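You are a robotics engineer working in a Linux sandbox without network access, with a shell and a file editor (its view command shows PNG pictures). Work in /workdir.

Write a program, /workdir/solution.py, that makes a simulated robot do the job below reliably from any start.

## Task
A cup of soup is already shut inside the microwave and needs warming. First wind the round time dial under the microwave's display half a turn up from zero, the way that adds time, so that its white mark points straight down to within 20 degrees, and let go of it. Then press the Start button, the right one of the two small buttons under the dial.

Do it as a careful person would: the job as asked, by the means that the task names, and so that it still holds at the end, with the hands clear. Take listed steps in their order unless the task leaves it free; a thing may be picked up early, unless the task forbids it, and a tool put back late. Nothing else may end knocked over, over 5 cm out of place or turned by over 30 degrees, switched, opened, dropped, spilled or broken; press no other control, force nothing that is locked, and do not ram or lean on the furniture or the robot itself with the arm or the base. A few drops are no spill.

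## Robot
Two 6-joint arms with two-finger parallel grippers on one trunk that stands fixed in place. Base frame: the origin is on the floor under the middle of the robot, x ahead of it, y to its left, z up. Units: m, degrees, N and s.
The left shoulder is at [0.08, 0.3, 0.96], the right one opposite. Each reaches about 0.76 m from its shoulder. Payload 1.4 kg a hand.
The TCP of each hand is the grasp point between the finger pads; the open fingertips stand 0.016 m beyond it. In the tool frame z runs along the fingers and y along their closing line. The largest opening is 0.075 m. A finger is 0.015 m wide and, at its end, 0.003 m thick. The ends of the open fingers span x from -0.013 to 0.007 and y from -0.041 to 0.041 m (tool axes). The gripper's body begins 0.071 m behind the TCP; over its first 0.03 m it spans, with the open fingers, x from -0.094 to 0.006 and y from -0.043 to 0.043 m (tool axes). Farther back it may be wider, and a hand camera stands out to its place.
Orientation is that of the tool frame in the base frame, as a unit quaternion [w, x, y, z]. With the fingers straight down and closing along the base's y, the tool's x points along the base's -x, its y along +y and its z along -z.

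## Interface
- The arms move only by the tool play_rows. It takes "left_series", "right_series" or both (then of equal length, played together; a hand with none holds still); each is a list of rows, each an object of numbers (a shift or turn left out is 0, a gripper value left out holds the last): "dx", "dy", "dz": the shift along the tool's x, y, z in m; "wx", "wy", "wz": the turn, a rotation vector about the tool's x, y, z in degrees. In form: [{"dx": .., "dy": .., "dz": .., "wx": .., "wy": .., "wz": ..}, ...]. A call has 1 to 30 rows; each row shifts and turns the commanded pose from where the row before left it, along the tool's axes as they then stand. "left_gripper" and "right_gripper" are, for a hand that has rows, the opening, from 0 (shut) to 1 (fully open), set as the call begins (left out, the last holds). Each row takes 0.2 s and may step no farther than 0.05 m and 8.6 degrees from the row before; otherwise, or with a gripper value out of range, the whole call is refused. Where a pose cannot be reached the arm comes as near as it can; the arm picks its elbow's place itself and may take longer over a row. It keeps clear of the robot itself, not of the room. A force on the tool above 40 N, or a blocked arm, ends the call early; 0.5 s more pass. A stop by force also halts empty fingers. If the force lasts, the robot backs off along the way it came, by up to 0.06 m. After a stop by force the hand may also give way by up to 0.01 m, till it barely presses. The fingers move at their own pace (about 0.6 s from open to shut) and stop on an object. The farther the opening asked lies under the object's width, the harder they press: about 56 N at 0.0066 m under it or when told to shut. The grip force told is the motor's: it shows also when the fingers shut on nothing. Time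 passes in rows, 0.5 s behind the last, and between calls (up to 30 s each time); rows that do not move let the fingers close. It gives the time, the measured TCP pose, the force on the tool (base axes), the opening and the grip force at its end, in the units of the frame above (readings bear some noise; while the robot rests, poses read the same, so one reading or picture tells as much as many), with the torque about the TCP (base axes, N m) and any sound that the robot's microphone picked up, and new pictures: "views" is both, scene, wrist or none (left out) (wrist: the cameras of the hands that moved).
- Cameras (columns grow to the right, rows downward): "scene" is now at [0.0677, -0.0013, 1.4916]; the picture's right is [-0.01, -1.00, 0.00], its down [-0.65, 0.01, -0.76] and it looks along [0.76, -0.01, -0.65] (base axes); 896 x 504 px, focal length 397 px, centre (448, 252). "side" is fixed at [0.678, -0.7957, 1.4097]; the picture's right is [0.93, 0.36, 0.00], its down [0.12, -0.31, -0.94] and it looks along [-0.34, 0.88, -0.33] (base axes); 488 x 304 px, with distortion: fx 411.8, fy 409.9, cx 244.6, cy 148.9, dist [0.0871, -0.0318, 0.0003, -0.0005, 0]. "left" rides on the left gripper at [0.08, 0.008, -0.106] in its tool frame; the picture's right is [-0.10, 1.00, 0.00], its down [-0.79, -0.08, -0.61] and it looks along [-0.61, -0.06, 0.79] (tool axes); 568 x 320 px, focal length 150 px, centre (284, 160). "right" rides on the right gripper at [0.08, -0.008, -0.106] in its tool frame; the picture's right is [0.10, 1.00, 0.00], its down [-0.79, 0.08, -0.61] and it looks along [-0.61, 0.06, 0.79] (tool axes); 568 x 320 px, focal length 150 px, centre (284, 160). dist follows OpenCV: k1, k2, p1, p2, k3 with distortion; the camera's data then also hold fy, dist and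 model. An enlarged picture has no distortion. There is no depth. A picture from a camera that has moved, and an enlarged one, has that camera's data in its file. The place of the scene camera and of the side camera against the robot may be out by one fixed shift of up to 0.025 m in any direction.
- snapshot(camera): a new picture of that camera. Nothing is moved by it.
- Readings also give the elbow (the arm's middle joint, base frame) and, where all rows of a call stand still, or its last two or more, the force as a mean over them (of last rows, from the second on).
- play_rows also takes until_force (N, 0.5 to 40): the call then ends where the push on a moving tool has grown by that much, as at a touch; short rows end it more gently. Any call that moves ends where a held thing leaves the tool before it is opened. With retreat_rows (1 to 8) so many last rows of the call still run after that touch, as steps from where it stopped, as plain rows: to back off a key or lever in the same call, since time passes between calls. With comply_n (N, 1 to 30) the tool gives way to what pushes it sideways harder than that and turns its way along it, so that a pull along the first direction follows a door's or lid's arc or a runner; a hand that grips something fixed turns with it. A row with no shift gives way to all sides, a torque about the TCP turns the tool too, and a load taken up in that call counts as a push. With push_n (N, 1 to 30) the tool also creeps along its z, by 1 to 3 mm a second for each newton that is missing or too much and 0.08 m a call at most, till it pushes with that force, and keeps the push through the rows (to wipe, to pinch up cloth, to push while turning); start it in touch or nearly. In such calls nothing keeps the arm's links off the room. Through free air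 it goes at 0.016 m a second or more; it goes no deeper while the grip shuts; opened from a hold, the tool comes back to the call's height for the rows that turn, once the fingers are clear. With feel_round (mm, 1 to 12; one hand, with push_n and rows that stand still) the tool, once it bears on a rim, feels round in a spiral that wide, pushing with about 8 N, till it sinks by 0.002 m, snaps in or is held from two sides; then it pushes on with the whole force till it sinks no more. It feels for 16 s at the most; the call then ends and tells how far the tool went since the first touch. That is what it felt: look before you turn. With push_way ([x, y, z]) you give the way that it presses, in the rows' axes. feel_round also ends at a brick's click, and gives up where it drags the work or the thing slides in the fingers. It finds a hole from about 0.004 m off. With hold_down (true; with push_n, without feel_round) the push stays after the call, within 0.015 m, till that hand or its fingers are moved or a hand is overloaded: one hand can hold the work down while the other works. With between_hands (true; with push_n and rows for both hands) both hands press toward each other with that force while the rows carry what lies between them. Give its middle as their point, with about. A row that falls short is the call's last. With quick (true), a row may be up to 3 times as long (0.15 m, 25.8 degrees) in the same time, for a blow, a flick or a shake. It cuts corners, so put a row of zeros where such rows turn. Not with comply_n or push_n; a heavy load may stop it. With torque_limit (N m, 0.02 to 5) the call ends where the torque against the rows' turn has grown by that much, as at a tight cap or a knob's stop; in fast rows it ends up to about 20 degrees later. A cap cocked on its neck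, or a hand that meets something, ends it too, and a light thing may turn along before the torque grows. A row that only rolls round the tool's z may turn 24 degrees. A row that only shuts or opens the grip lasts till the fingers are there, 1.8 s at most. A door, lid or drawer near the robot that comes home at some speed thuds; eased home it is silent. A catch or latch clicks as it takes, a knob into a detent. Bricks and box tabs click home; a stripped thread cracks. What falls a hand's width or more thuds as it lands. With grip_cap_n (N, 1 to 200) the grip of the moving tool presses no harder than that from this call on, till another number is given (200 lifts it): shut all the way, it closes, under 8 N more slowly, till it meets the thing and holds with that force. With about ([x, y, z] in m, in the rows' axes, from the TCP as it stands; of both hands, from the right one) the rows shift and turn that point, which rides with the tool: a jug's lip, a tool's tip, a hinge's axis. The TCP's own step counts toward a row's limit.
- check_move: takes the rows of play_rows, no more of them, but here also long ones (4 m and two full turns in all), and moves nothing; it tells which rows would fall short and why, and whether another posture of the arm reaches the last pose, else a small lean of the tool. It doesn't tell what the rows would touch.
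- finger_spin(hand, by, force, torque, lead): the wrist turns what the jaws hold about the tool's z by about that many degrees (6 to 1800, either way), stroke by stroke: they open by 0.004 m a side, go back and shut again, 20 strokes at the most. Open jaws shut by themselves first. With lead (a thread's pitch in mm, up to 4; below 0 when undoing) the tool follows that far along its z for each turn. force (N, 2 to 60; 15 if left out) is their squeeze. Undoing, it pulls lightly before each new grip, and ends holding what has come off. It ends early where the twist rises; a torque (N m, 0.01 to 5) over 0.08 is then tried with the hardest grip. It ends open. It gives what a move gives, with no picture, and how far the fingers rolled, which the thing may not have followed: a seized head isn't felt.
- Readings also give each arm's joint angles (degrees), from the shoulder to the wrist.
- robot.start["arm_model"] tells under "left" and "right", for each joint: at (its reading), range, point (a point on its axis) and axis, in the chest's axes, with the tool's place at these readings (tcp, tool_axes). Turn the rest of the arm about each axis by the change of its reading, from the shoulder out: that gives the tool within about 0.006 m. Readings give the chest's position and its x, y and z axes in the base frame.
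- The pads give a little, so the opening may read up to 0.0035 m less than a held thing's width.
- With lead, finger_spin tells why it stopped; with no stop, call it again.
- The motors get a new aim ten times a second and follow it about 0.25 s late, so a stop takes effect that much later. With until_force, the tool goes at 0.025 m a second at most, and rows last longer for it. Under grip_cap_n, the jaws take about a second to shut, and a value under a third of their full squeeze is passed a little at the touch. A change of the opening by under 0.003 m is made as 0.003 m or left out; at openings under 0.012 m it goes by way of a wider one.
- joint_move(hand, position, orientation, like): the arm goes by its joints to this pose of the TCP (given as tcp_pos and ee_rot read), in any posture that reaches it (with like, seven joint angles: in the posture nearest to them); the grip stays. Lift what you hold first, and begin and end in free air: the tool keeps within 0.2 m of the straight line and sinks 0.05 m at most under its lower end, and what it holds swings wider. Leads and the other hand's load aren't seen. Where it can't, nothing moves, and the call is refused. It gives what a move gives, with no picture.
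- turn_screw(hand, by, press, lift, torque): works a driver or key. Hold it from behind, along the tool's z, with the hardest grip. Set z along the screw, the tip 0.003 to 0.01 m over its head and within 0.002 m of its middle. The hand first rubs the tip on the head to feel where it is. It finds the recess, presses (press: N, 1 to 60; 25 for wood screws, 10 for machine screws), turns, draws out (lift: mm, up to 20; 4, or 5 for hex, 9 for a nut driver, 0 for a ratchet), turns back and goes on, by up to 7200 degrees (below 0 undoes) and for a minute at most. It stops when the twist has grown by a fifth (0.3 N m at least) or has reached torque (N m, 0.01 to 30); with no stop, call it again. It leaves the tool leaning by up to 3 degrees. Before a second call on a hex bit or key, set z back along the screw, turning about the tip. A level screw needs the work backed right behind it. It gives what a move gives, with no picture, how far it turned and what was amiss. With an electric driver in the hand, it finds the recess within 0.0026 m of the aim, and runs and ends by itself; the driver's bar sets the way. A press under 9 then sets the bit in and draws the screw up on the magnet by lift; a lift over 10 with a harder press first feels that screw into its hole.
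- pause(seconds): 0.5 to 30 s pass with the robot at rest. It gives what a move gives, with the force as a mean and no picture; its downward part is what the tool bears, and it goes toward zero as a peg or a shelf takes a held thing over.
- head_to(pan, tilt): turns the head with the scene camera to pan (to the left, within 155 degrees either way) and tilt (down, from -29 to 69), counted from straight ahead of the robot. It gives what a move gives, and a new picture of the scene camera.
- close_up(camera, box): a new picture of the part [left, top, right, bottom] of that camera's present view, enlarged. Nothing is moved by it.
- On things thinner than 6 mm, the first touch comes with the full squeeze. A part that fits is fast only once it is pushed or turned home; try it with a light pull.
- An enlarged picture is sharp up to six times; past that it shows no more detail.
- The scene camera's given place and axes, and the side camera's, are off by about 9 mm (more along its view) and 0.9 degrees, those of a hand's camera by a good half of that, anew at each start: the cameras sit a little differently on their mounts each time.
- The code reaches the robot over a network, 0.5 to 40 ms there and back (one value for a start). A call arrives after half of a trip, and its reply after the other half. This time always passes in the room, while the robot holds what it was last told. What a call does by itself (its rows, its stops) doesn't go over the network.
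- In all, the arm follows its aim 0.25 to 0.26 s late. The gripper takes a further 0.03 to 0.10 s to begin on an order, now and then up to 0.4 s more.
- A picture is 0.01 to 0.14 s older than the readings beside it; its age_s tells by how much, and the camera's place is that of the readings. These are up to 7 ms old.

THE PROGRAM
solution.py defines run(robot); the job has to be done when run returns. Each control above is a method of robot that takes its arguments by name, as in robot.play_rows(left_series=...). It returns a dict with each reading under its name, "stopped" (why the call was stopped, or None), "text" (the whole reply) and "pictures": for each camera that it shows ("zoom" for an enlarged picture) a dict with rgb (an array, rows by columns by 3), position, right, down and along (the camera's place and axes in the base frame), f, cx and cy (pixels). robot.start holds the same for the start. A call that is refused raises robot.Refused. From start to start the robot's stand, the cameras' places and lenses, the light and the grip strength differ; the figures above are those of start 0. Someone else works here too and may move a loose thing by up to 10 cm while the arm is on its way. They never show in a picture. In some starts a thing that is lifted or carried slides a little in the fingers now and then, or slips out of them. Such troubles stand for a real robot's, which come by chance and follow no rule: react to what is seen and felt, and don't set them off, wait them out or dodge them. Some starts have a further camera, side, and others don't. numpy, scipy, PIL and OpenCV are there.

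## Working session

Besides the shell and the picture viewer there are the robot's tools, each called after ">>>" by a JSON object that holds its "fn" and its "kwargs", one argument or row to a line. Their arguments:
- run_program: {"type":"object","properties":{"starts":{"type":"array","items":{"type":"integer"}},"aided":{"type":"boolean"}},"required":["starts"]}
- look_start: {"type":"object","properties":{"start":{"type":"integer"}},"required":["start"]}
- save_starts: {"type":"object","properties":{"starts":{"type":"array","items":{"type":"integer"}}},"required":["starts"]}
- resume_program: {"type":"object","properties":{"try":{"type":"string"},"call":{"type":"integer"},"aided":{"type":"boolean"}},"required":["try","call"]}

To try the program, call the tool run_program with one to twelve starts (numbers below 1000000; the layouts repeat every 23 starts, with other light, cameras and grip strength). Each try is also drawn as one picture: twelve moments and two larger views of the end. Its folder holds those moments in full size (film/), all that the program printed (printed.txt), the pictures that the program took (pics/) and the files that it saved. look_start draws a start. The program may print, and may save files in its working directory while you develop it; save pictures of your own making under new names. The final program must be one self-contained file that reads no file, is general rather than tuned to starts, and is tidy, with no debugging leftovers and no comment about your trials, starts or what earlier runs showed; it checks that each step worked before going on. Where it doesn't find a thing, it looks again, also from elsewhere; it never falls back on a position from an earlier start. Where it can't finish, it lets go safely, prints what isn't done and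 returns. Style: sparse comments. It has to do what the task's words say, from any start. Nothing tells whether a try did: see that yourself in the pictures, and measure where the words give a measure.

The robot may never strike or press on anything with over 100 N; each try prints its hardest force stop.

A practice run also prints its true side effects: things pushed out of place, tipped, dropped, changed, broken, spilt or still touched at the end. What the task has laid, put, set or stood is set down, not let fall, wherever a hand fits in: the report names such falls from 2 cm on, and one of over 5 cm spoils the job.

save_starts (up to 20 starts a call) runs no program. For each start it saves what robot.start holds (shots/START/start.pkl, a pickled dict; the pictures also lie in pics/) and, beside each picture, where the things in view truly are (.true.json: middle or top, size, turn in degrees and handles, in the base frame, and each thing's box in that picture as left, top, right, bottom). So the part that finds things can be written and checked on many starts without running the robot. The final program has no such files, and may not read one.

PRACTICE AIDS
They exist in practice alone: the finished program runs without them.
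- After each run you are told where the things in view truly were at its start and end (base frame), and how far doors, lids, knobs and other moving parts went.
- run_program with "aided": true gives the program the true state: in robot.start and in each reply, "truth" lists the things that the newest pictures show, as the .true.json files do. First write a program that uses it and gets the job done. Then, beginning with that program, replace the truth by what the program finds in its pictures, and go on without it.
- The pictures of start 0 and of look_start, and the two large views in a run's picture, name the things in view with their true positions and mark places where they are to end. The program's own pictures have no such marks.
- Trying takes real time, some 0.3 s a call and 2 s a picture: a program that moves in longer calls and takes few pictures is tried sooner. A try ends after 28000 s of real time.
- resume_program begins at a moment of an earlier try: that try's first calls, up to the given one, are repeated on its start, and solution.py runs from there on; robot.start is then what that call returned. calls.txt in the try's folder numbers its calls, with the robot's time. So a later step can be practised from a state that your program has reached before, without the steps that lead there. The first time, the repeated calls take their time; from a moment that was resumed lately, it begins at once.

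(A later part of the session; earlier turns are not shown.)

View /workdir/dev/z.png

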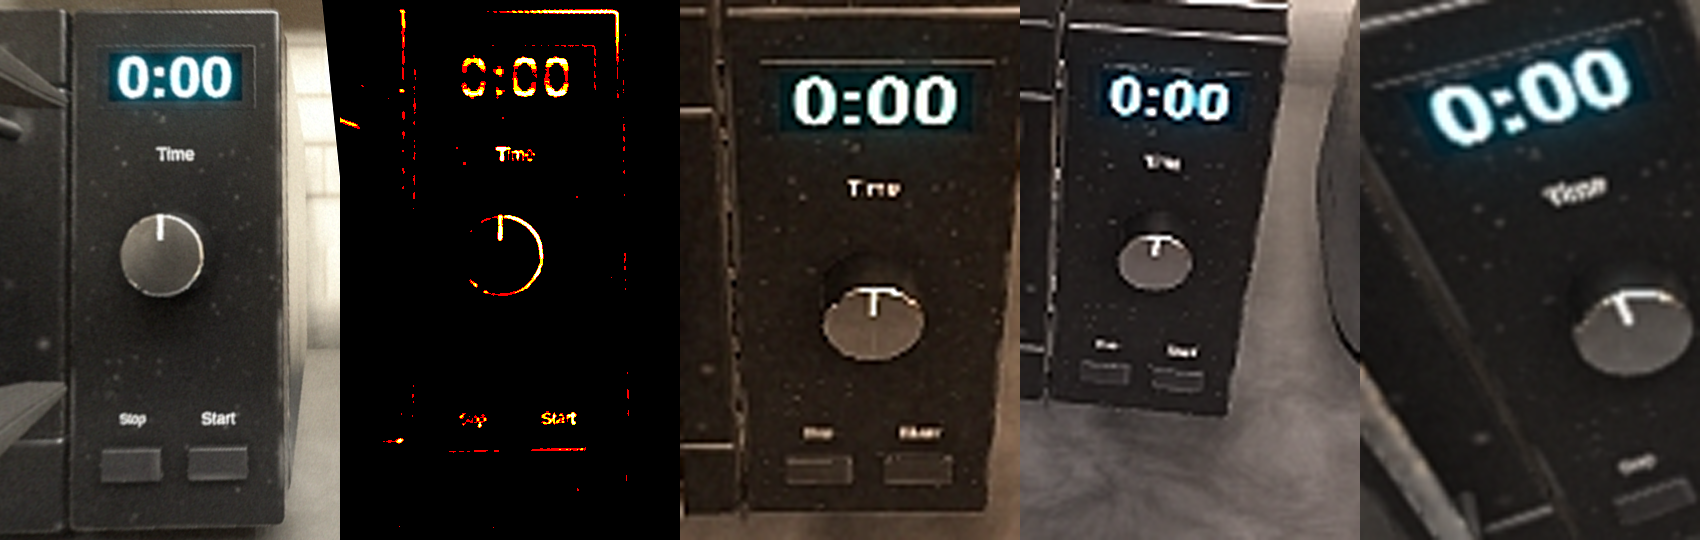

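```bash
cd /workdir/dev && wc -l src.py && cat src.py
```

```text
566 src.py
"""Wind the microwave's time dial half a turn, then press Start, with the right hand."""

from itertools import permutations

import cv2
import numpy as np
from scipy.optimize import least_squares
from scipy.spatial.transform import Rotation

# The control panel's frame: origin where the dial's axis meets it, x inward, y left, z up.
DIAL_FACE = np.array([-0.0205, 0.0, 0.0])
DIAL_RADIUS = 0.0195
START_FACE = np.array([-0.004, -0.022, -0.108])
DISPLAY_WIDTH = 0.07
LETTERING = {  # middle, half width, half height
    "digits": (np.array([0.0, -0.0007, 0.0932]), 0.031, 0.012),
    "Time": (np.array([0.0, 0.0006, 0.0528]), 0.010, 0.004),
    "Stop": (np.array([0.0, 0.0219, -0.0861]), 0.007, 0.0035),
    "Start": (np.array([0.0, -0.0219, -0.0865]), 0.009, 0.004),
}
OUTLINE = np.array([[0.0, y, z] for y in (-0.035, 0.035) for z in (-0.095, 0.11)])

# The tool's frame.
FORWARD = np.array([[0.0, 0.0, 1.0], [0.0, 1.0, 0.0], [-1.0, 0.0, 0.0]])
TIP_CORNER = np.array([0.007, 0.0, 0.016])
TIP = np.array([0.0, 0.0, 0.016])
WRIST_AXIS = np.array([-0.044, 0.0, 0.0])
FULL_GAP = 0.075

WIND = 180.0
SIDE_ROLL = -90.0
GRASP_CLEARANCE = 0.005
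GRASP_OPENING = 0.062 / FULL_GAP
GRASP_WIDTHS = (0.034, 0.047)
PRESS_TILT = 20.0
PRESS_FORCES = (16, 24, 32, 37)


class Trouble(Exception):
    pass


def turn(degrees):
    return Rotation.from_rotvec(degrees, degrees=True).as_matrix()


def turn_of(rot):
    return Rotation.from_matrix(rot).as_rotvec(degrees=True)


def unit(v):
    return v / np.linalg.norm(v)


def attitude(roll=0.0, tilt=0.0, yaw=0.0):
    """Tool axes with the fingers ahead, turned left by yaw and down by tilt."""
    return turn([0, 0, yaw]) @ turn([0, tilt, 0]) @ FORWARD @ turn([0, 0, roll])


class Pose:
    def __init__(self, pos, rot):
        self.pos, self.rot = np.array(pos, float), np.array(rot, float)

    def out(self, points):
        return np.asarray(points) @ self.rot.T + self.pos

    def into(self, points):
        return (np.asarray(points) - self.pos) @ self.rot


class View:
    def __init__(self, picture, shift=0.0):
        axes = np.array([picture["right"], picture["down"], picture["along"]]).T
        self.camera = Pose(np.asarray(picture["position"]) + shift, Rotation.from_matrix(axes).as_matrix())
        self.rgb = picture["rgb"]
        self.f = picture["f"]
        self.centre = np.array([picture["cx"], picture["cy"]]) - 0.5
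        self.size = np.array(self.rgb.shape[1::-1])

    def pixel(self, points):
        p = self.camera.into(points)
        return self.centre + self.f * p[..., :2] / np.maximum(p[..., 2:], 1e-3)

    def ray(self, pixel):
        return self.camera.rot @ unit(np.append(pixel - self.centre, self.f))

    def sample(self, points):
        at = self.pixel(points).astype(np.float32)
        return cv2.remap(self.rgb, at, None, cv2.INTER_CUBIC).astype(np.float32)

    def shows(self, points):
        at = self.pixel(points)
        return bool(np.all(at >= 0) and np.all(at < self.size))

    def box(self, points, margin):
        """A box of the picture's own shape round the points, with margin metres to spare."""
        at = self.pixel(points)
        spare = margin * self.f / np.maximum(self.camera.into(points)[:, 2:], 0.03)
        low, high = (at - spare).min(0), (at + spare).max(0)
        size = self.size * np.clip(((high - low) / self.size).max(), 1 / 6, 1)
        corner = np.clip((low + high - size) / 2, 0, self.size - size)
        return [int(v) for v in (*corner, *(corner + size))]


# ---------------------------------------------------------------- seeing

def patch(middle, half_y, half_z, step):
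    """The panel points of an upright picture round middle."""
    z, y = np.meshgrid(-np.arange(-half_z, half_z, step), -np.arange(-half_y, half_y, step), indexing="ij")
    return middle + np.stack([np.zeros_like(y), y, z], -1)


def polar(middle, radii, degrees):
    """Points on the dial's face; angles count clockwise from straight up."""
    a, r = np.meshgrid(np.radians(degrees), radii, indexing="ij")
    return middle + np.stack([np.zeros_like(r), -r * np.sin(a), r * np.cos(a)], -1)


def strokes(flat, width, step):
    """How far white strokes thinner than width stand out from their ground."""
    white = cv2.GaussianBlur(flat.min(-1), (0, 0), 0.0003 / step)
    return cv2.morphologyEx(white, cv2.MORPH_TOPHAT, np.ones((int(width / step) | 1,) * 2, np.uint8))


def displays(view):
    """Middle and width, in pixels, of teal glows round white digits; the strongest first."""
    rgb = cv2.GaussianBlur(view.rgb.astype(np.float32), (0, 0), 0.8)
    teal = rgb[..., 1:].min(-1) - rgb[..., 0]
    glow = ((teal > 15) & (teal > 0.35 * rgb[..., 2])).astype(np.uint8)
    glow = cv2.morphologyEx(glow, cv2.MORPH_CLOSE, np.ones((7, 7), np.uint8))
    found = []
    for outline in cv2.findContours(glow, cv2.RETR_EXTERNAL, cv2.CHAIN_APPROX_SIMPLE)[0]:
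        inside = cv2.fillConvexPoly(np.zeros_like(glow), cv2.convexHull(outline), 1) > 0
        if inside.sum() < 60:
            continue
        dark, bright = np.percentile(rgb[inside, 0], [15, 93])
        if bright - dark > 60:
            middle, sides, _ = cv2.minAreaRect(outline)
            found.append((teal[inside].clip(0).sum(), np.array(middle), max(sides)))
    return [f[1:] for f in sorted(found, key=lambda f: -f[0])[:3]]


def solve_panel(view, guess, seen, error, lean):
    """The panel's pose and the worst misfit, from pairs of a panel point and its pixel."""
    points, pixels = (np.array(a) for a in zip(*seen))
    metres = np.linalg.norm(guess.out(points) - view.camera.pos, axis=1)[:, None] / view.f

    def pose(x):
        return Pose(guess.pos + x[:3], turn(x[3:]) @ guess.rot)

    def misfit(x):
        off = (view.pixel(pose(x).out(points)) - pixels) * metres / error
        return np.concatenate([off.ravel(), x[:3] / 0.05, x[3:] / lean])

    fit = least_squares(misfit, np.zeros(6), x_scale=[0.01] * 3 + [1] * 3)
    return pose(fit.x), np.abs(fit.fun[:-6]).max() * error


def match_labels(view, guess):
    """Rough poses from pairs of words that lie like "Time" and "Start", the likeliest first."""
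    step = 0.0005
    grid = patch(np.array([0.0, 0.0, -0.017]), 0.085, 0.135, step)
    ink = strokes(view.sample(guess.out(grid)), 0.003, step)
    labels = np.array([LETTERING["Time"][0], LETTERING["Start"][0]])
    span = complex(*(labels[1] - labels[0])[1:])
    matches = []
    for level in (30, 50, 80):
        words = cv2.morphologyEx((ink > level).astype(np.uint8), cv2.MORPH_CLOSE, np.ones((3, 7), np.uint8))
        _, _, stats, middles = cv2.connectedComponentsWithStats(words)
        wide, high = stats[:, 2] * step, stats[:, 3] * step
        keep = (wide > 0.012) & (wide < 0.03) & (high > 0.003) & (high < 0.013)
        columns, rows = middles[keep].round().astype(int).T
        for pair in permutations(grid[rows, columns], 2):
            likeness = complex(*(pair[1] - pair[0])[1:]) / span
            if 0.72 < abs(likeness) < 1.38 and abs(np.angle(likeness, deg=True)) < 15:
                matches.append((np.abs(pair - labels).sum(), pair))
    for _, pair in sorted(matches, key=lambda m: m[0])[:20]:
        yield solve_panel(view, guess, zip(labels, view.pixel(guess.out(pair))), 0.001, 4.0)[0]


def word_middle(view, panel, name):
    """The middle of a word in the panel's frame, if all of it shows near its place."""
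    step = 0.00025
    middle, half_y, half_z = LETTERING[name]
    grid = patch(middle, half_y + 0.0035, half_z + 0.0035, step)
    if not view.shows(panel.out(grid)):
        return None
    ink = strokes(view.sample(panel.out(grid)), 0.007 if name == "digits" else 0.003, step)
    top = np.percentile(ink, 99)
    if top < 25:
        return None
    weight = np.clip(ink / top - 0.3, 0, 0.3).ravel()
    at = np.average(grid.reshape(-1, 3), 0, weight)
    across = grid[..., 1].ravel()
    spread = np.sqrt(np.average((across - at[1]) ** 2, weights=weight))
    if name == "digits":  # their ink changes with the time shown, their ends hardly
        at[1] = np.percentile(across[weight > 0.2], [1, 99]).mean()
    return at if 0.47 < spread / half_y < 0.7 else None


def dial_middle(view, panel):
    """The middle of the dial's face in the panel's frame, from its rim."""
    grid = polar(DIAL_FACE, DIAL_RADIUS + np.arange(-0.005, 0.005, 0.0001), np.arange(0, 360, 5))
    grey = cv2.GaussianBlur(view.sample(panel.out(grid)).mean(-1), (0, 0), sigmaX=2.5, sigmaY=0.6)
    edge = np.gradient(np.log(grey + 20), axis=1).argmin(1)
    rim = grid[np.arange(len(grid)), edge, 1:]
    fit = least_squares(lambda c: np.linalg.norm(rim - c[:2], axis=1) - c[2], [0, 0, DIAL_RADIUS],
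                        loss="cauchy", f_scale=0.0003, x_scale=0.001)
    if np.mean(np.abs(fit.fun) < 0.0006) < 0.5 or abs(fit.x[2] - DIAL_RADIUS) > 0.002:
        return None
    return np.array([DIAL_FACE[0], *fit.x[:2]])


def refine_panel(view, panel, least):
    """The pose fitted to the dial and the words, if at least so many of them agree on it."""
    for _ in range(3):
        marks = [(LETTERING[name][0], word_middle(view, panel, name)) for name in LETTERING]
        marks.append((DIAL_FACE, dial_middle(view, panel)))
        seen = [(point, view.pixel(panel.out(at))) for point, at in marks if at is not None]
        if len(seen) < 2:
            return None
        panel, miss = solve_panel(view, panel, seen, 0.0003, 3.0)
    return panel if len(seen) >= least and miss < 0.0015 else None


def find_panel(view, guess, trusted=False):
    """The panel's pose, in the frame that the view's camera is given in, or None."""
    for rough in match_labels(view, guess):
        panel = refine_panel(view, rough, 4)
        if panel:
            return panel
    panel = refine_panel(view, guess, 3) if trusted else None
    return panel if panel and np.linalg.norm(panel.pos - guess.pos) < 0.008 else None


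def lit_digits(view, panel):
    middle, half_y, half_z = LETTERING["digits"]
    white = view.sample(panel.out(patch(middle, half_y + 0.004, half_z + 0.003, 0.0005))).min(-1)
    dark, bright = np.percentile(white, [20, 95])
    return np.clip((white - dark) / (bright - dark), 0, 1) if bright - dark > 60 else None


def mark_angle(view, panel):
    """Where the dial's white mark points, clockwise from straight up, or None."""
    middle = dial_middle(view, panel)
    if middle is None:
        return None
    grid = polar(middle + [-0.002, 0, 0], np.arange(0.007, 0.0161, 0.0005), np.arange(360))
    white = view.sample(panel.out(grid)).min(-1)
    ridge = white - np.maximum(np.roll(white, 16, 0), np.roll(white, -16, 0))
    score = np.percentile(ridge, 35, axis=1)
    peak = score.argmax()
    near = np.arange(-12, 13)
    others = np.roll(score, -peak)[25:-25]
    if score[peak] < max(12, 2 * others.max()):
        return None
    weight = np.clip(score[(peak + near) % 360] - score[peak] / 2, 0, None)
    return (peak + np.average(near, weights=weight) + 15) % 360 - 15


def fingertips(opened, shut, expected):
    """The pixels of the open fingertips, from what darkens when the fingers open."""
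    before, after = (cv2.GaussianBlur(v.rgb.astype(np.float32).mean(-1), (0, 0), 1.0) for v in (shut, opened))
    shade = 1 - (after + 5) / (before + 5)
    shade -= np.median(shade)
    reach = int(0.22 * np.linalg.norm(expected[1] - expected[0]))
    tips = []
    for u, v in expected.astype(int):
        left, top = max(u - reach, 0), max(v - reach, 0)
        window = shade[top:v + reach, left:u + reach]
        depth = np.percentile(window, 97)
        mask = cv2.morphologyEx((window > depth / 2).astype(np.uint8), cv2.MORPH_OPEN, np.ones((3, 3), np.uint8))
        count, labels, stats, _ = cv2.connectedComponentsWithStats(mask)
        if depth < 0.3 or count < 2:
            return None
        rows, columns = np.nonzero(labels == 1 + stats[1:, 4].argmax())
        end = columns[rows < rows.min() + 4]
        if rows.min() == 0 or rows.max() < len(mask) - 2 or np.ptp(end) > reach / 3:
            return None
        tips.append([left + end.mean(), top + rows.min() - 0.5])
    return np.array(tips)


# ---------------------------------------------------------------- doing

def tool_pose(state):
    w, x, y, z = state["right_ee_rot"]
    return Pose(state["right_tcp_pos"], Rotation.from_quat([x, y, z, w]).as_matrix())


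class Job:
    def __init__(self, robot):
        self.robot = robot
        self.state = robot.start
        self.scene = None  # the head camera's present view
        self.room = None  # the panel as the head sees it
        self.panel = None  # the panel as the hand sees it, in the frame of the arm's readings
        self.shown = None  # the hand's view that gave it
        self.mount = None  # the hand camera's offset from its given place, in tool axes
        self.wound = self.pressed = self.started = False

    @property
    def tool(self):
        return tool_pose(self.state)

    @property
    def tip(self):
        """The fingertips' place in the panel's frame."""
        return self.panel.into(self.tool.out(TIP))

    def follow(self, poses, **options):
        """Plays rows from the measured pose through poses; returns why it stopped, if it did."""
        rows = []
        for a, b in zip([self.tool] + poses, poses):
            step = [*a.into(b.pos), *turn_of(a.rot.T @ b.rot)]
            rows.append(dict(zip(("dx", "dy", "dz", "wx", "wy", "wz"), map(float, step))))
        for first in range(0, len(rows), 30):
            self.state = self.robot.play_rows(right_series=rows[first:first + 30], **options)
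            if self.state["stopped"]:
                return self.state["stopped"]
        return None

    def line(self, pos, rot=None, step=0.025):
        here = self.tool
        spin = np.zeros(3) if rot is None else turn_of(rot @ here.rot.T)
        count = int(max(np.linalg.norm(pos - here.pos) / step, np.linalg.norm(spin) / 7)) + 1
        return [Pose(here.pos + s * (pos - here.pos), turn(s * spin) @ here.rot)
                for s in np.arange(1, count + 1) / count]

    def move(self, pos, rot=None, step=0.025, **options):
        poses = self.line(pos, rot, step)
        stopped = self.follow(poses + poses[-1:], **options)
        if stopped:
            raise Trouble(f"the arm was stopped on its way ({stopped})")
        lean = np.linalg.norm(turn_of(poses[-1].rot @ self.tool.rot.T))
        if np.linalg.norm(self.tool.pos - pos) > 0.035 or lean > 10:
            raise Trouble("the arm did not reach the pose asked for")

    def roll(self, degrees, pivot, **options):
        """Rolls the hand about its z so that its point pivot truly stays in place."""
        here = self.tool
        error = self.room.rot @ self.panel.rot.T

        def arm(rot):
            return rot @ WRIST_AXIS + error @ rot @ (pivot - WRIST_AXIS)

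        count = int(abs(degrees) / 6.5) + 1
        rots = [here.rot @ turn([0, 0, degrees * k / count]) for k in range(1, count + 1)]
        return self.follow([Pose(here.pos + arm(here.rot) - arm(rot), rot) for rot in rots], **options)

    def unroll(self):
        """Rolls back to the side from which the camera sees the panel without glare."""
        across = self.room.rot.T @ self.tool.rot[:, 1]
        self.roll(SIDE_ROLL - np.degrees(np.arctan2(across[2], across[1])), np.zeros(3))

    def grip(self, opening):
        self.follow([self.tool] * 5, right_gripper=opening)
        return self.state["right_finger_gap"]

    def back_off(self, to):
        """Draws the fingertips straight back till they are that far from the panel."""
        way = to + self.tip[0]
        if way > 0.005:
            self.move(self.tool.pos + self.room.rot @ [-way, 0, 0.005], step=0.015)

    def head_close_up(self, points, margin):
        box = self.scene.box(points, margin)
        return View(self.robot.close_up(camera="scene", box=box)["pictures"]["zoom"])

    def hand_close_up(self, points, margin):
        whole, then, now = View(self.robot.start["pictures"]["right"]), tool_pose(self.robot.start), self.tool
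        shift = 0.0 if self.mount is None else now.rot @ self.mount
        whole.camera = Pose(now.out(then.into(whole.camera.pos)) + shift, now.rot @ then.rot.T @ whole.camera.rot)
        return View(self.robot.close_up(camera="right", box=whole.box(points, margin))["pictures"]["zoom"], shift)

    def head_look(self, guess):
        """A close-up of the head camera and the panel's pose in it, or None."""
        view = self.head_close_up(guess.out(OUTLINE), 0.05)
        for yaw in (0, 20, -20):
            panel = find_panel(view, Pose(guess.pos, turn([0, 0, yaw]) @ guess.rot))
            if panel:
                return view, panel
        return None

    def locate(self):
        for pan, tilt in ((0, 40), (-25, 35), (25, 35), (0, 20), (-60, 35), (60, 35), (0, 55)):
            scene = self.scene = View(self.robot.head_to(pan=pan, tilt=tilt)["pictures"]["scene"])
            for pixel, width in displays(scene):
                ray = scene.ray(pixel)
                reach = scene.f * DISPLAY_WIDTH / width / (ray @ scene.camera.rot[:, 2])
                found = self.head_look(Pose(scene.camera.pos + reach * ray - LETTERING["digits"][0], np.eye(3)))
                if found:
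                    inward = found[1].rot[:, 0]
                    yaw = np.degrees(np.arctan2(inward[1], inward[0]))
                    self.room = self.panel = Pose(found[1].pos, turn([0, 0, yaw]))
                    self.shown = None
                    return
        raise Trouble("the microwave's control panel was not found")

    def raise_hand(self):
        x, y, z = self.tool.pos
        clear = self.room.pos[2] - 0.055
        if z < clear:
            self.move(np.array([x, y, clear]))

    def calibrate(self):
        """Finds the hand camera's place from the fingertips, seen against the lit wall."""
        for tilt, yaw in ((20, -10), (12, -20), (28, -25), (5, 0)):
            self.move(self.room.out([-0.2, -0.3, 0.07]), self.room.rot @ attitude(0, tilt, yaw), right_gripper=0.0)
            corners = TIP_CORNER + np.outer([-1, 1], [0, FULL_GAP / 2 + 0.0015, 0])
            shut = self.hand_close_up(self.tool.out(corners), 0.03)
            if self.grip(1.0) < FULL_GAP - 0.001:
                self.grip(1.0)
            opened, tool = self.hand_close_up(self.tool.out(corners), 0.03), self.tool
            tips = fingertips(opened, shut, opened.pixel(tool.out(corners)))
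            if tips is None:
                continue
            fit = least_squares(lambda m: (opened.pixel(tool.out(corners - m)) - tips).ravel(), np.zeros(3),
                                x_scale=0.001)
            if np.linalg.norm(fit.x) < 0.02 and np.abs(fit.fun).max() < 0.015 * opened.f:
                self.mount = fit.x
                return
        raise Trouble("the fingertips could not be made out in the hand camera")

    def look(self, margin):
        """Updates the panel's pose from the hand camera; tells whether it was seen."""
        for spare in (margin, margin + 0.06):
            view = self.hand_close_up(self.panel.out(OUTLINE), spare)
            panel = find_panel(view, self.panel, trusted=self.shown is not None)
            if panel:
                self.panel, self.shown = panel, view
                return True
        return False

    def aim(self, target, tilt):
        """The pose, as read, that puts the fingertips at a panel point and truly square to the panel."""
        rot = self.room.rot @ attitude(SIDE_ROLL, tilt)
        along = self.panel.rot @ attitude(SIDE_ROLL, tilt)[:, 2]
        rot = turn(np.degrees(np.cross(rot[:, 2], along))) @ rot
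        return self.tool.out(TIP) + self.room.rot @ (target - self.tip) - rot @ TIP, rot

    def hover(self, target, tilt, **options):
        """Goes to a place well off the panel and looks, from beside it if need be."""
        for aside in ([0, 0, 0], [-0.02, -0.025, 0.01], [-0.02, 0.02, 0.025], [-0.04, -0.05, 0.03]):
            self.move(*self.aim(target + aside, tilt), **options)
            if self.look(0.04):
                return
        raise Trouble("the hand camera did not find the control panel")

    def steer(self, target, tilt, within):
        """Brings the fingertips to a panel point by sight; tells whether they got there."""
        for attempt in range(7):
            self.move(*self.aim(target, tilt), step=0.008)
            if not self.look(0.015):
                return False
            if np.all(np.abs(self.tip - target) < np.array(within) * (1 if attempt < 4 else 1.4)):
                return True
        return False

    def read_dial(self):
        for place in ([-0.07, 0, 0], [-0.07, -0.02, 0.02], [-0.09, 0.02, -0.01]):
            self.hover(np.array(place), 0, right_gripper=GRASP_OPENING)
            angle = mark_angle(self.shown, self.panel)
            if angle is None:
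                found = self.head_look(self.room)
                angle = found and mark_angle(*found)
            if angle is not None:
                return angle
        raise Trouble("the dial's mark could not be made out")

    def turn_dial(self, degrees):
        """One grip and stroke; nothing is turned unless the fingers sit right on the dial."""
        if not (self.steer(np.array([-0.036, 0, 0]), 0, [0.006, 0.003, 0.005])
                and self.steer(np.array([-GRASP_CLEARANCE, 0, 0]), 0, [0.003, 0.002, 0.004])):
            return
        pivot = self.tool.into(self.panel.out(DIAL_FACE / 2)) * [1, 0, 0]
        if degrees < 0 and self.roll(-degrees, pivot):
            return
        if GRASP_WIDTHS[0] < self.grip(0.0) < GRASP_WIDTHS[1]:
            self.roll(degrees, pivot)
        self.let_go()

    def let_go(self):
        if self.grip(1.0) < GRASP_OPENING * FULL_GAP and self.grip(1.0) < GRASP_WIDTHS[1]:
            raise Trouble("the fingers did not open")

    def wind(self):
        self.wound = False
        for stroke in range(6):
            rest = WIND - self.read_dial()
            if abs(rest) < (7 if stroke < 3 else 14):
                self.wound = True
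                return
            if stroke < 5:
                self.turn_dial(min(rest, 188))
                self.back_off(0.07)
                self.unroll()
        raise Trouble("the dial could not be brought to half a turn")

    def running(self):
        """Tells whether the display counts down."""
        for _ in range(3):
            first = lit_digits(self.head_close_up(self.room.out([LETTERING["digits"][0]]), 0.05), self.room)
            self.state = self.robot.pause(seconds=2)
            second = lit_digits(self.head_close_up(self.room.out([LETTERING["digits"][0]]), 0.05), self.room)
            if first is not None and second is not None:
                return np.sum(np.abs(first - second) > 0.6) > 0.02 * first.sum()
            self.back_off(0.02 - self.tip[0])
        raise Trouble("the display could not be read")

    def press(self, force):
        self.hover(START_FACE + [-0.05, 0, 0], PRESS_TILT, right_gripper=0.0)
        if self.steer(START_FACE + [-0.012, 0, 0], PRESS_TILT, [0.005, 0.003, 0.0025]):
            depth = START_FACE[0] - self.tip[0] + 0.006 + 0.0007 * force
            self.pressed = True
            self.follow(self.line(self.tool.pos + depth * self.room.rot[:, 0], step=0.003), until_force=force)
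        self.back_off(0.06)

    def press_start(self):
        for force in PRESS_FORCES:
            self.press(force)
            self.started = self.running()
            if self.started:
                return
        raise Trouble("the microwave did not start")

    def retire(self):
        self.move(*self.aim(np.array([-0.16, -0.13, 0.03]), 10))

    def work(self):
        self.locate()
        self.started = self.pressed and self.running()
        if not self.started:
            self.raise_hand()
            if self.mount is None:
                self.calibrate()
            self.hover(np.array([-0.12, 0, 0]), 0)
            self.wind()
            self.press_start()
        self.retire()

    def withdraw(self):
        """After a mishap: lets go of the dial, if it is held, and draws the hand away."""
        if self.mount is None:
            return
        try:
            if GRASP_WIDTHS[0] < self.state["right_finger_gap"] < GRASP_WIDTHS[1]:
                self.let_go()
            self.back_off(0.12)
            self.unroll()
        except (Trouble, self.robot.Refused) as trouble:
            print(f"The hand could not be drawn clear: {trouble}.")


def run(robot):
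    job = Job(robot)
    for _ in range(3):
        try:
            job.work()
        except (Trouble, robot.Refused) as trouble:
            print(f"Interrupted: {trouble}.")
            job.withdraw()
        if job.started:
            print("Done: the dial stands at half a turn and the microwave is running.")
            return
    print("Not done: " + ("" if job.wound else "the dial is not set, and ") + "the microwave is not started.")
```

```bash
cd /workdir/dev && cat wrap.py common.py t1.py && ls ../runs ../runs/006* | head -60
```

```text
import pickle as _pk, functools as _ft
np.set_printoptions(precision=1,suppress=True,linewidth=200)
_LOG=[];_TXT=[]
def _say(*a): _TXT.append(' '.join(map(str,a)))
class _Spy:
    def __init__(s,r): s._r=r;s.start=r.start;s.Refused=r.Refused
    def __getattr__(s,n):
        def call(**k):
            o=getattr(s._r,n)(**k);_LOG.append((n,o))
            kk={a:(len(b) if a.endswith('series') else b) for a,b in k.items()}
            if 'right_force' in o:
                extra=[l for l in o['text'].split('\n') if not l.startswith(('left','right','chest','head','time_s'))]
                _say(len(_LOG),n,kk,'t',o['time_s'],'p',o['right_tcp_pos'],'F',o['right_force'],'T',o['right_wrist_torque'],'gap',o['right_finger_gap'],o['right_grip_force'],'j7',o['right_joint angles'][6],*extra)
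            else: _say(len(_LOG),n,kk)
            return o
        return call
def _trace(name):
    f=getattr(Job,name)
    def g(s,*a,**k):
        if name!='look': _say('>>',name,*[x*1000 if isinstance(x,np.ndarray) else x for x in a])
        o=f(s,*a,**k)
        if name=='look':
            _LOG.append(('look',(len(_LOG),o,s.panel.pos,s.panel.rot,s.mount,s.tool.pos,s.tool.rot)))
            _say('   look',o,'panel',s.panel.pos*1000,turn_of(s.panel.rot),'tip',s.tip*1000,'axis',np.degrees((s.panel.rot.T@s.tool.rot[:,2])[1:]))
        elif name=='calibrate': _say('   mount',s.mount*1000)
        elif name=='locate': _say('   room',s.room.pos*1000,turn_of(s.room.rot))
        elif o is not None: _say('<<',name,o)
        return o
    setattr(Job,name,g)
for _n in ('look','locate','calibrate','steer','hover','read_dial','turn_dial','back_off','press_start','press','running','retire'):
    if hasattr(Job,_n): _trace(_n)
_run=run
def run(robot):
    try: _run(_Spy(robot))
    finally:
        _pk.dump((robot.start,_LOG),open('log.pkl','wb'));open('trace.txt','w').write('\n'.join(_TXT)+'\n')
import pickle,json,numpy as np,cv2
def load(i):
    s=pickle.load(open(f'/workdir/shots/{i}/start.pkl','rb'))
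    t=json.load(open(f'/workdir/shots/{i}/pics/000_scene.true.json'))
    return s,{x['name']:x for x in t['things']}
def save(name,rgb): cv2.imwrite(name,rgb[...,::-1])
def sheet(ims,cols,size=None):
    if size: ims=[cv2.resize(i,size,interpolation=cv2.INTER_AREA if size[0]<i.shape[1] else cv2.INTER_CUBIC) for i in ims]
    while len(ims)%cols: ims.append(np.zeros_like(ims[0]))
    return np.vstack([np.hstack(ims[k:k+cols]) for k in range(0,len(ims),cols)])
def runlog(name):
    return pickle.load(open(f'/workdir/runs/{name}/log.pkl','rb'))
def pic(r):
    p=r['pictures'];return p.get('zoom') or p.get('right') or p['scene']
from common import *
import src
from src import *
np.set_printoptions(precision=1,suppress=True,linewidth=200)
import time
for i in range(6):
    L=dict(runlog(f'004_start{i}'));T={t['name']:t for t in L['start']['truth']}
    g=Pose(T['microwave time dial']['pivot'],np.eye(3))
    out=[]
    for k in ('scene_zoom','z0.1_0','z0.1_-90','z0.05_-90','zb0.08','zb0.05','wb0.05'):
        v=View(pic(L[k]));t=time.time()
        p=find_panel(v,g)
        a=p and mark_angle(v,p)
        out.append(f"{k}:{'--' if p is None else ((p.pos-g.pos)*1000).round()} {a and round(a,1)}")
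    print(i,*out,round(time.time()-t,2))
# display finder on all saved starts
for i in range(40):
    s,t=load(i);v=View(s['pictures']['scene']);d=displays(v)
    P=np.array(t['microwave time dial']['pivot'])
    if not d: print(i,'none');continue
    px,w=d[0];ray=v.ray(px);X=v.camera.pos+ray*v.f*DISPLAY_WIDTH/w/(ray@v.camera.rot[:,2])-LETTERING['digits'][0]
    print(i,len(d),((X-P)*1000).round(),end='; ')
../runs:
003_start1
004_start0
004_start1
004_start2
004_start3
004_start4
004_start5
005_start1
006_start1

../runs/006_start1:
calls.txt
film
film.png
log.pkl
pics
printed.txt
solution.py
trace.txt
```

```bash
cd /workdir/dev && cat ../runs/006_start1/trace.txt | cut -c1-260 | head -120
```

```text
>> locate
1 head_to {'pan': 0, 'tilt': 40} t 1.3 p [0.3065, -0.3003, 0.8844] F [-1.3, -0.2, -0.6] T [-0.01, 0.0, 0.0] gap 0.0749 0.1 j7 -0.2
2 close_up {'camera': 'scene', 'box': [371, 172, 610, 306]}
   room [ 609.9  -75.9 1044.3] [ 0.   0.  -0.3]
3 play_rows {'right_series': 6, 'right_gripper': 1.0} t 3.2 p [0.3064, -0.3005, 0.9846] F [0.0, -0.8, -2.3] T [-0.02, -0.04, -0.01] gap 0.0749 0.0 j7 -0.2
>> calibrate
4 play_rows {'right_series': 12, 'right_gripper': 0.0} t 6.1 p [0.4077, -0.3743, 1.1205] F [1.1, 0.8, 2.2] T [-0.01, 0.03, -0.01] gap 0.0 36.7 j7 -1.2
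5 close_up {'camera': 'right', 'box': [210, 102, 354, 184]}
6 play_rows {'right_series': 5, 'right_gripper': 1.0} t 8.0 p [0.4078, -0.3743, 1.1206] F [1.7, 0.1, 1.7] T [0.01, 0.08, -0.03] gap 0.0745 0.0 j7 -1.2
7 close_up {'camera': 'right', 'box': [210, 102, 354, 184]}
   mount [-3.4  0.4  3.6]
>> hover [-120.    0.    0.] 0
8 play_rows {'right_series': 15} t 11.6 p [0.4731, -0.0786, 1.0461] F [-2.2, -3.3, 0.2] T [0.03, 0.01, 0.03] gap 0.0745 0.1 j7 -90.0
9 close_up {'camera': 'right', 'box': [180, 45, 377, 156]}
   look True panel [ 612.5  -68.4 1055.4] [ 4.6 -0.4  0.1] tip [-123.4  -10.8   -7.6] axis [-0.5 -0. ]
>> read_dial
>> hover [-70.   0.   0.] 0
11 play_rows {'right_series': 4, 'right_gripper': 0.8266666666666667} t 13.0 p [0.525, -0.0654, 1.0565] F [-2.8, -2.8, 0.0] T [0.08, -0.06, -0.02] gap 0.0624 0.0 j7 -90.6
12 close_up {'camera': 'right', 'box': [149, 30, 405, 174]}
   look True panel [ 613.1  -69.5 1054.9] [ 4.5 -0.3 -0.2] tip [-72.1   4.    1.9] axis [0.1 0.5]
<< read_dial -2.81887184952933
>> turn_dial 182.81887184952933
>> steer [-36.   0.   0.] 0 [0.006, 0.003, 0.005]
14 play_rows {'right_series': 6} t 14.8 p [0.5609, -0.0694, 1.0547] F [-3.9, -2.3, 0.2] T [0.0, -0.08, -0.03] gap 0.0624 0.0 j7 -90.5
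15 close_up {'camera': 'right', 'box': [153, 49, 392, 183]}
   look True panel [ 612.5  -69.  1055.8] [ 4.5 -0.4 -0.8] tip [-35.6  -0.9  -0.8] axis [ 1.  -0.1]
<< steer True
>> steer [-5.  0.  0.] 0 [0.003, 0.002, 0.004]
17 play_rows {'right_series': 5} t 16.4 p [0.5911, -0.0681, 1.0558] F [-4.5, -2.7, 0.1] T [0.07, -0.05, -0.02] gap 0.0624 0.0 j7 -90.6
18 close_up {'camera': 'right', 'box': [126, 46, 412, 207]}
   look True panel [ 611.9  -68.6 1055.8] [ 4.3 -0.3 -1.1] tip [-4.8  0.2  0.2] axis [0.3 0.4]
<< steer True
20 play_rows {'right_series': 5, 'right_gripper': 0.0} t 18.2 p [0.5916, -0.0679, 1.0562] F [-4.4, -3.0, 0.7] T [0.08, 0.02, 0.06] gap 0.041 56.1 j7 -90.4
21 play_rows {'right_series': 29} t 24.6 p [0.5925, -0.0734, 1.0619] F [-9.5, -3.7, 6.1] T [-0.21, 1.01, -0.04] gap 0.041 55.7 j7 91.9 heard: click, click, click, click
22 play_rows {'right_series': 5, 'right_gripper': 1.0} t 26.3 p [0.5927, -0.0684, 1.0566] F [-2.3, -0.4, 1.7] T [-0.04, 0.05, -0.03] gap 0.0749 0.0 j7 92.1
>> back_off 0.07
23 play_rows {'right_series': 6} t 28.0 p [0.5313, -0.0668, 1.0536] F [4.4, 1.3, -0.7] T [-0.03, 0.05, 0.05] gap 0.0749 0.1 j7 92.3
24 play_rows {'right_series': 28} t 34.1 p [0.5288, -0.0696, 1.0627] F [0.2, 1.3, 0.9] T [0.1, -0.03, -0.04] gap 0.0749 0.0 j7 -89.5
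>> read_dial
>> hover [-70.   0.   0.] 0
25 play_rows {'right_series': 2, 'right_gripper': 0.8266666666666667} t 35.0 p [0.526, -0.0663, 1.0564] F [0.1, -1.5, 1.9] T [-0.02, 0.03, 0.0] gap 0.062 0.0 j7 -90.0
26 close_up {'camera': 'right', 'box': [148, 32, 402, 175]}
   look True panel [ 611.7  -67.4 1055.1] [ 4.6 -0.3 -0.8] tip [-69.7  -0.    1.8] axis [ 0.1 -0. ]
<< read_dial 183.26648234701844
>> press_start
>> hover [ -54.  -22. -108.] 20.0
28 play_rows {'right_series': 6, 'right_gripper': 0.0} t 36.8 p [0.5373, -0.0906, 0.9479] F [-2.4, -3.1, 2.6] T [-0.03, 0.0, 0.03] gap 0.0 43.3 j7 -75.9
29 close_up {'camera': 'right', 'box': [0, 18, 406, 247]}
   look True panel [ 612.7  -75.  1057.8] [ 3.6 -0.5 -0.5] tip [ -61.1  -23.3 -113.5] axis [ -0.4 -19.6]
>> steer [ -16.  -22. -108.] 20.0 [0.005, 0.003, 0.002]
31 play_rows {'right_series': 7} t 38.8 p [0.584, -0.0888, 0.9545] F [-5.2, -3.1, -0.2] T [0.06, -0.06, -0.03] gap 0.0 42.8 j7 -76.6
32 close_up {'camera': 'right', 'box': [0, 26, 508, 312]}
   look True panel [ 612.3  -73.8 1057.9] [ 3.  -0.2 -1.2] tip [ -13.3  -20.8 -107.7] axis [  0.5 -19.2]
<< steer True
34 snapshot {'camera': 'scene'}
35 play_rows {'right_series': 14, 'until_force': 12, 'views': 'both'} t 40.8 p [0.5918, -0.0881, 0.9551] F [-0.4, 1.7, -0.2] T [-0.01, 0.02, -0.03] gap 0.0 42.8 j7 -76.6 heard: click stopped in row 7 (right hand): the force on the tool changed by as much as wa
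>> back_off 0.06
36 play_rows {'right_series': 5} t 42.4 p [0.5405, -0.0884, 0.953] F [2.6, 1.1, -1.1] T [-0.02, 0.02, 0.02] gap 0.0 42.9 j7 -74.9
37 pause {'seconds': 2} t 44.9 p [0.5404, -0.0884, 0.953] F [2.3, 1.6, -1.9] T [-0.03, 0.03, 0.1] gap 0.0 42.7 j7 -74.9
38 snapshot {'camera': 'scene'}
39 close_up {'camera': 'scene', 'box': [371, 171, 611, 306]}
40 pause {'seconds': 2} t 47.5 p [0.5403, -0.0884, 0.9531] F [2.9, 1.7, -2.8] T [-0.05, 0.04, 0.04] gap 0.0 43.1 j7 -74.9
41 snapshot {'camera': 'scene'}
42 close_up {'camera': 'scene', 'box': [371, 171, 611, 306]}
```

```bash
cd /workdir/dev && time python3 t1.py; cat t2.py
```

```text
0 scene_zoom:[-24.  -1.  -2.] 0.2 z0.1_0:[ 2.  0. -8.] None z0.1_-90:[ 1. -2. -4.] -0.9 z0.05_-90:[ 3. -4. -3.] -0.7 zb0.08:[ 4. -4. -1.] -1.2 zb0.05:[ 4. -4. -0.] -1.3 wb0.05:[ 4. -4. -0.] -1.0 0.07
1 scene_zoom:[  1.  -7. -15.] -0.1 z0.1_0:[-1.  2.  2.] 2.2 z0.1_-90:[-4. -2. -2.] -0.2 z0.05_-90:[-3. -3. -1.] -0.3 zb0.08:[-2. -9.  3.] -1.7 zb0.05:[-2. -8.  3.] -2.1 wb0.05:[-3. -8.  3.] -0.2 0.07
2 scene_zoom:[ 3. -8. -7.] -0.3 z0.1_0:-- None z0.1_-90:[16.  6. -1.] -0.2 z0.05_-90:[16.  3. -1.] -0.5 zb0.08:[18. 10. -5.] -1.1 zb0.05:[18. 11. -4.] -1.1 wb0.05:[17. 11. -5.] -1.7 0.08
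3 scene_zoom:[ 11.   7. -14.] -0.1 z0.1_0:[ 20.   6. -10.] -0.9 z0.1_-90:[ 21.   9. -12.] 0.1 z0.05_-90:[ 22.   7. -11.] -0.2 zb0.08:[ 20.  14. -18.] -0.9 zb0.05:[ 21.  14. -17.] -1.3 wb0.05:[ 20.  14. -17.] -1.5 0.08
4 scene_zoom:[19.  5. -4.] -0.1 z0.1_0:-- None z0.1_-90:[ 18.   8. -21.] -1.1 z0.05_-90:[ 18.   5. -19.] -0.9 zb0.08:[ 19.   6. -19.] -0.9 zb0.05:[ 19.   6. -18.] -0.9 wb0.05:[ 19.   6. -18.] 0.1 0.08
5 scene_zoom:[-13.  -8.  -8.] -0.6 z0.1_0:-- None z0.1_-90:-- None z0.05_-90:[12. -2. -9.] -1.1 zb0.08:[12. -5. -8.] -1.1 zb0.05:[12. -4. -7.] -1.4 wb0.05:-- None 0.02
0 2 [ 148.    4. -127.]; 1 1 [-17.  -6.  -5.]; 2 1 [ 20. -12. -14.]; 3 1 [-25.  11.  12.]; 4 1 [-8.  7. 12.]; 5 1 [ 14.  -9. -26.]; 6 1 [ 56.  36. -46.]; 7 1 [-45.  12.   1.]; 8 1 [ 40.  -4. -32.]; 9 1 [ 51.  10. -39.]; 10 1 [ -7. -14.   6.]; 11 1 [ 30. -13. -20.]; 12 1 [-75.  20.  39.]; 13 1 [-18.   1.  -1.]; 14 1 [ 20. -21. -10.]; 15 1 [  8.  13. -14.]; 16 1 [-24.  13.   6.]; 17 1 [ -0. -16. -12.]; 18 1 [-14.  -1.  -7.]; 19 1 [-21.  -9.  15.]; 20 1 [ 16.   1. -13.]; 21 1 [38. -7. -9.]; 22 1 [-6. -1. -6.]; 23 1 [-40.   9.   7.]; 24 1 [ 27.  17. -23.]; 25 1 [ 3. -4. -9.]; 26 1 [-10.  -3.  16.]; 27 1 [20.  4. -5.]; 28 1 [ 22. -17. -16.]; 29 1 [ 9.  7. -7.]; 30 1 [ 6. 15.  1.]; 31 1 [ 2. 13. -9.]; 32 1 [-10.  -0.  -9.]; 33 1 [ 6. -5.  1.]; 34 1 [-20.  -3.   9.]; 35 1 [-19.  22.   2.]; 36 1 [ 32. -18. -25.]; 37 1 [-0. -8. -9.]; 38 1 [ 53. -16. -28.]; 39 1 [ 240.   -9. -189.]; from common import *
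from src import *
np.set_printoptions(precision=1,suppress=True,linewidth=200)
L=dict(runlog('004_start5'));T={t['name']:t for t in L['start']['truth']}
g=Pose(T['microwave time dial']['pivot'],np.eye(3))
v=View(pic(L['z0.1_-90']))
grid=patch(np.array([0.0, 0.0, -0.017]), 0.085, 0.135, .0005)
flat=v.sample(g.out(grid));ink=strokes(flat,.003,.0005)
ims=[flat.clip(0,255).astype('u1'),np.dstack([(ink>l)*255 for l in (30,50,80)]).astype('u1')]
for r in match_labels(v,g):
    print((r.pos-g.pos)*1000,turn_of(r.rot))
    for it in range(3):
        m=[(LETTERING[n][0],word_middle(v,r,n)) for n in LETTERING]+[(DIAL_FACE,dial_middle(v,r))]
        print('  ',[None if a is None else ((a-p)*1000)[1:] for p,a in m])
        seen=[(p,v.pixel(r.out(a))) for p,a in m if a is not None]
        if len(seen)<2: break
        r,miss=solve_panel(v,r,seen,.0003,3.);print('    ',miss,turn_of(r.rot))
for i in (0,39,12):
    s,t=load(i);w=View(s['pictures']['scene']);px,_=displays(w)[0];u,vv=px.astype(int)
    ims.append(cv2.resize(w.rgb[vv-25:vv+110,u-42:u+43],(340,540),interpolation=cv2.INTER_CUBIC))
save('z.png',np.hstack([cv2.resize(i,(340,540)) for i in ims]))
real	0m5.548s
user	0m4.859s
sys	0m0.567s
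```

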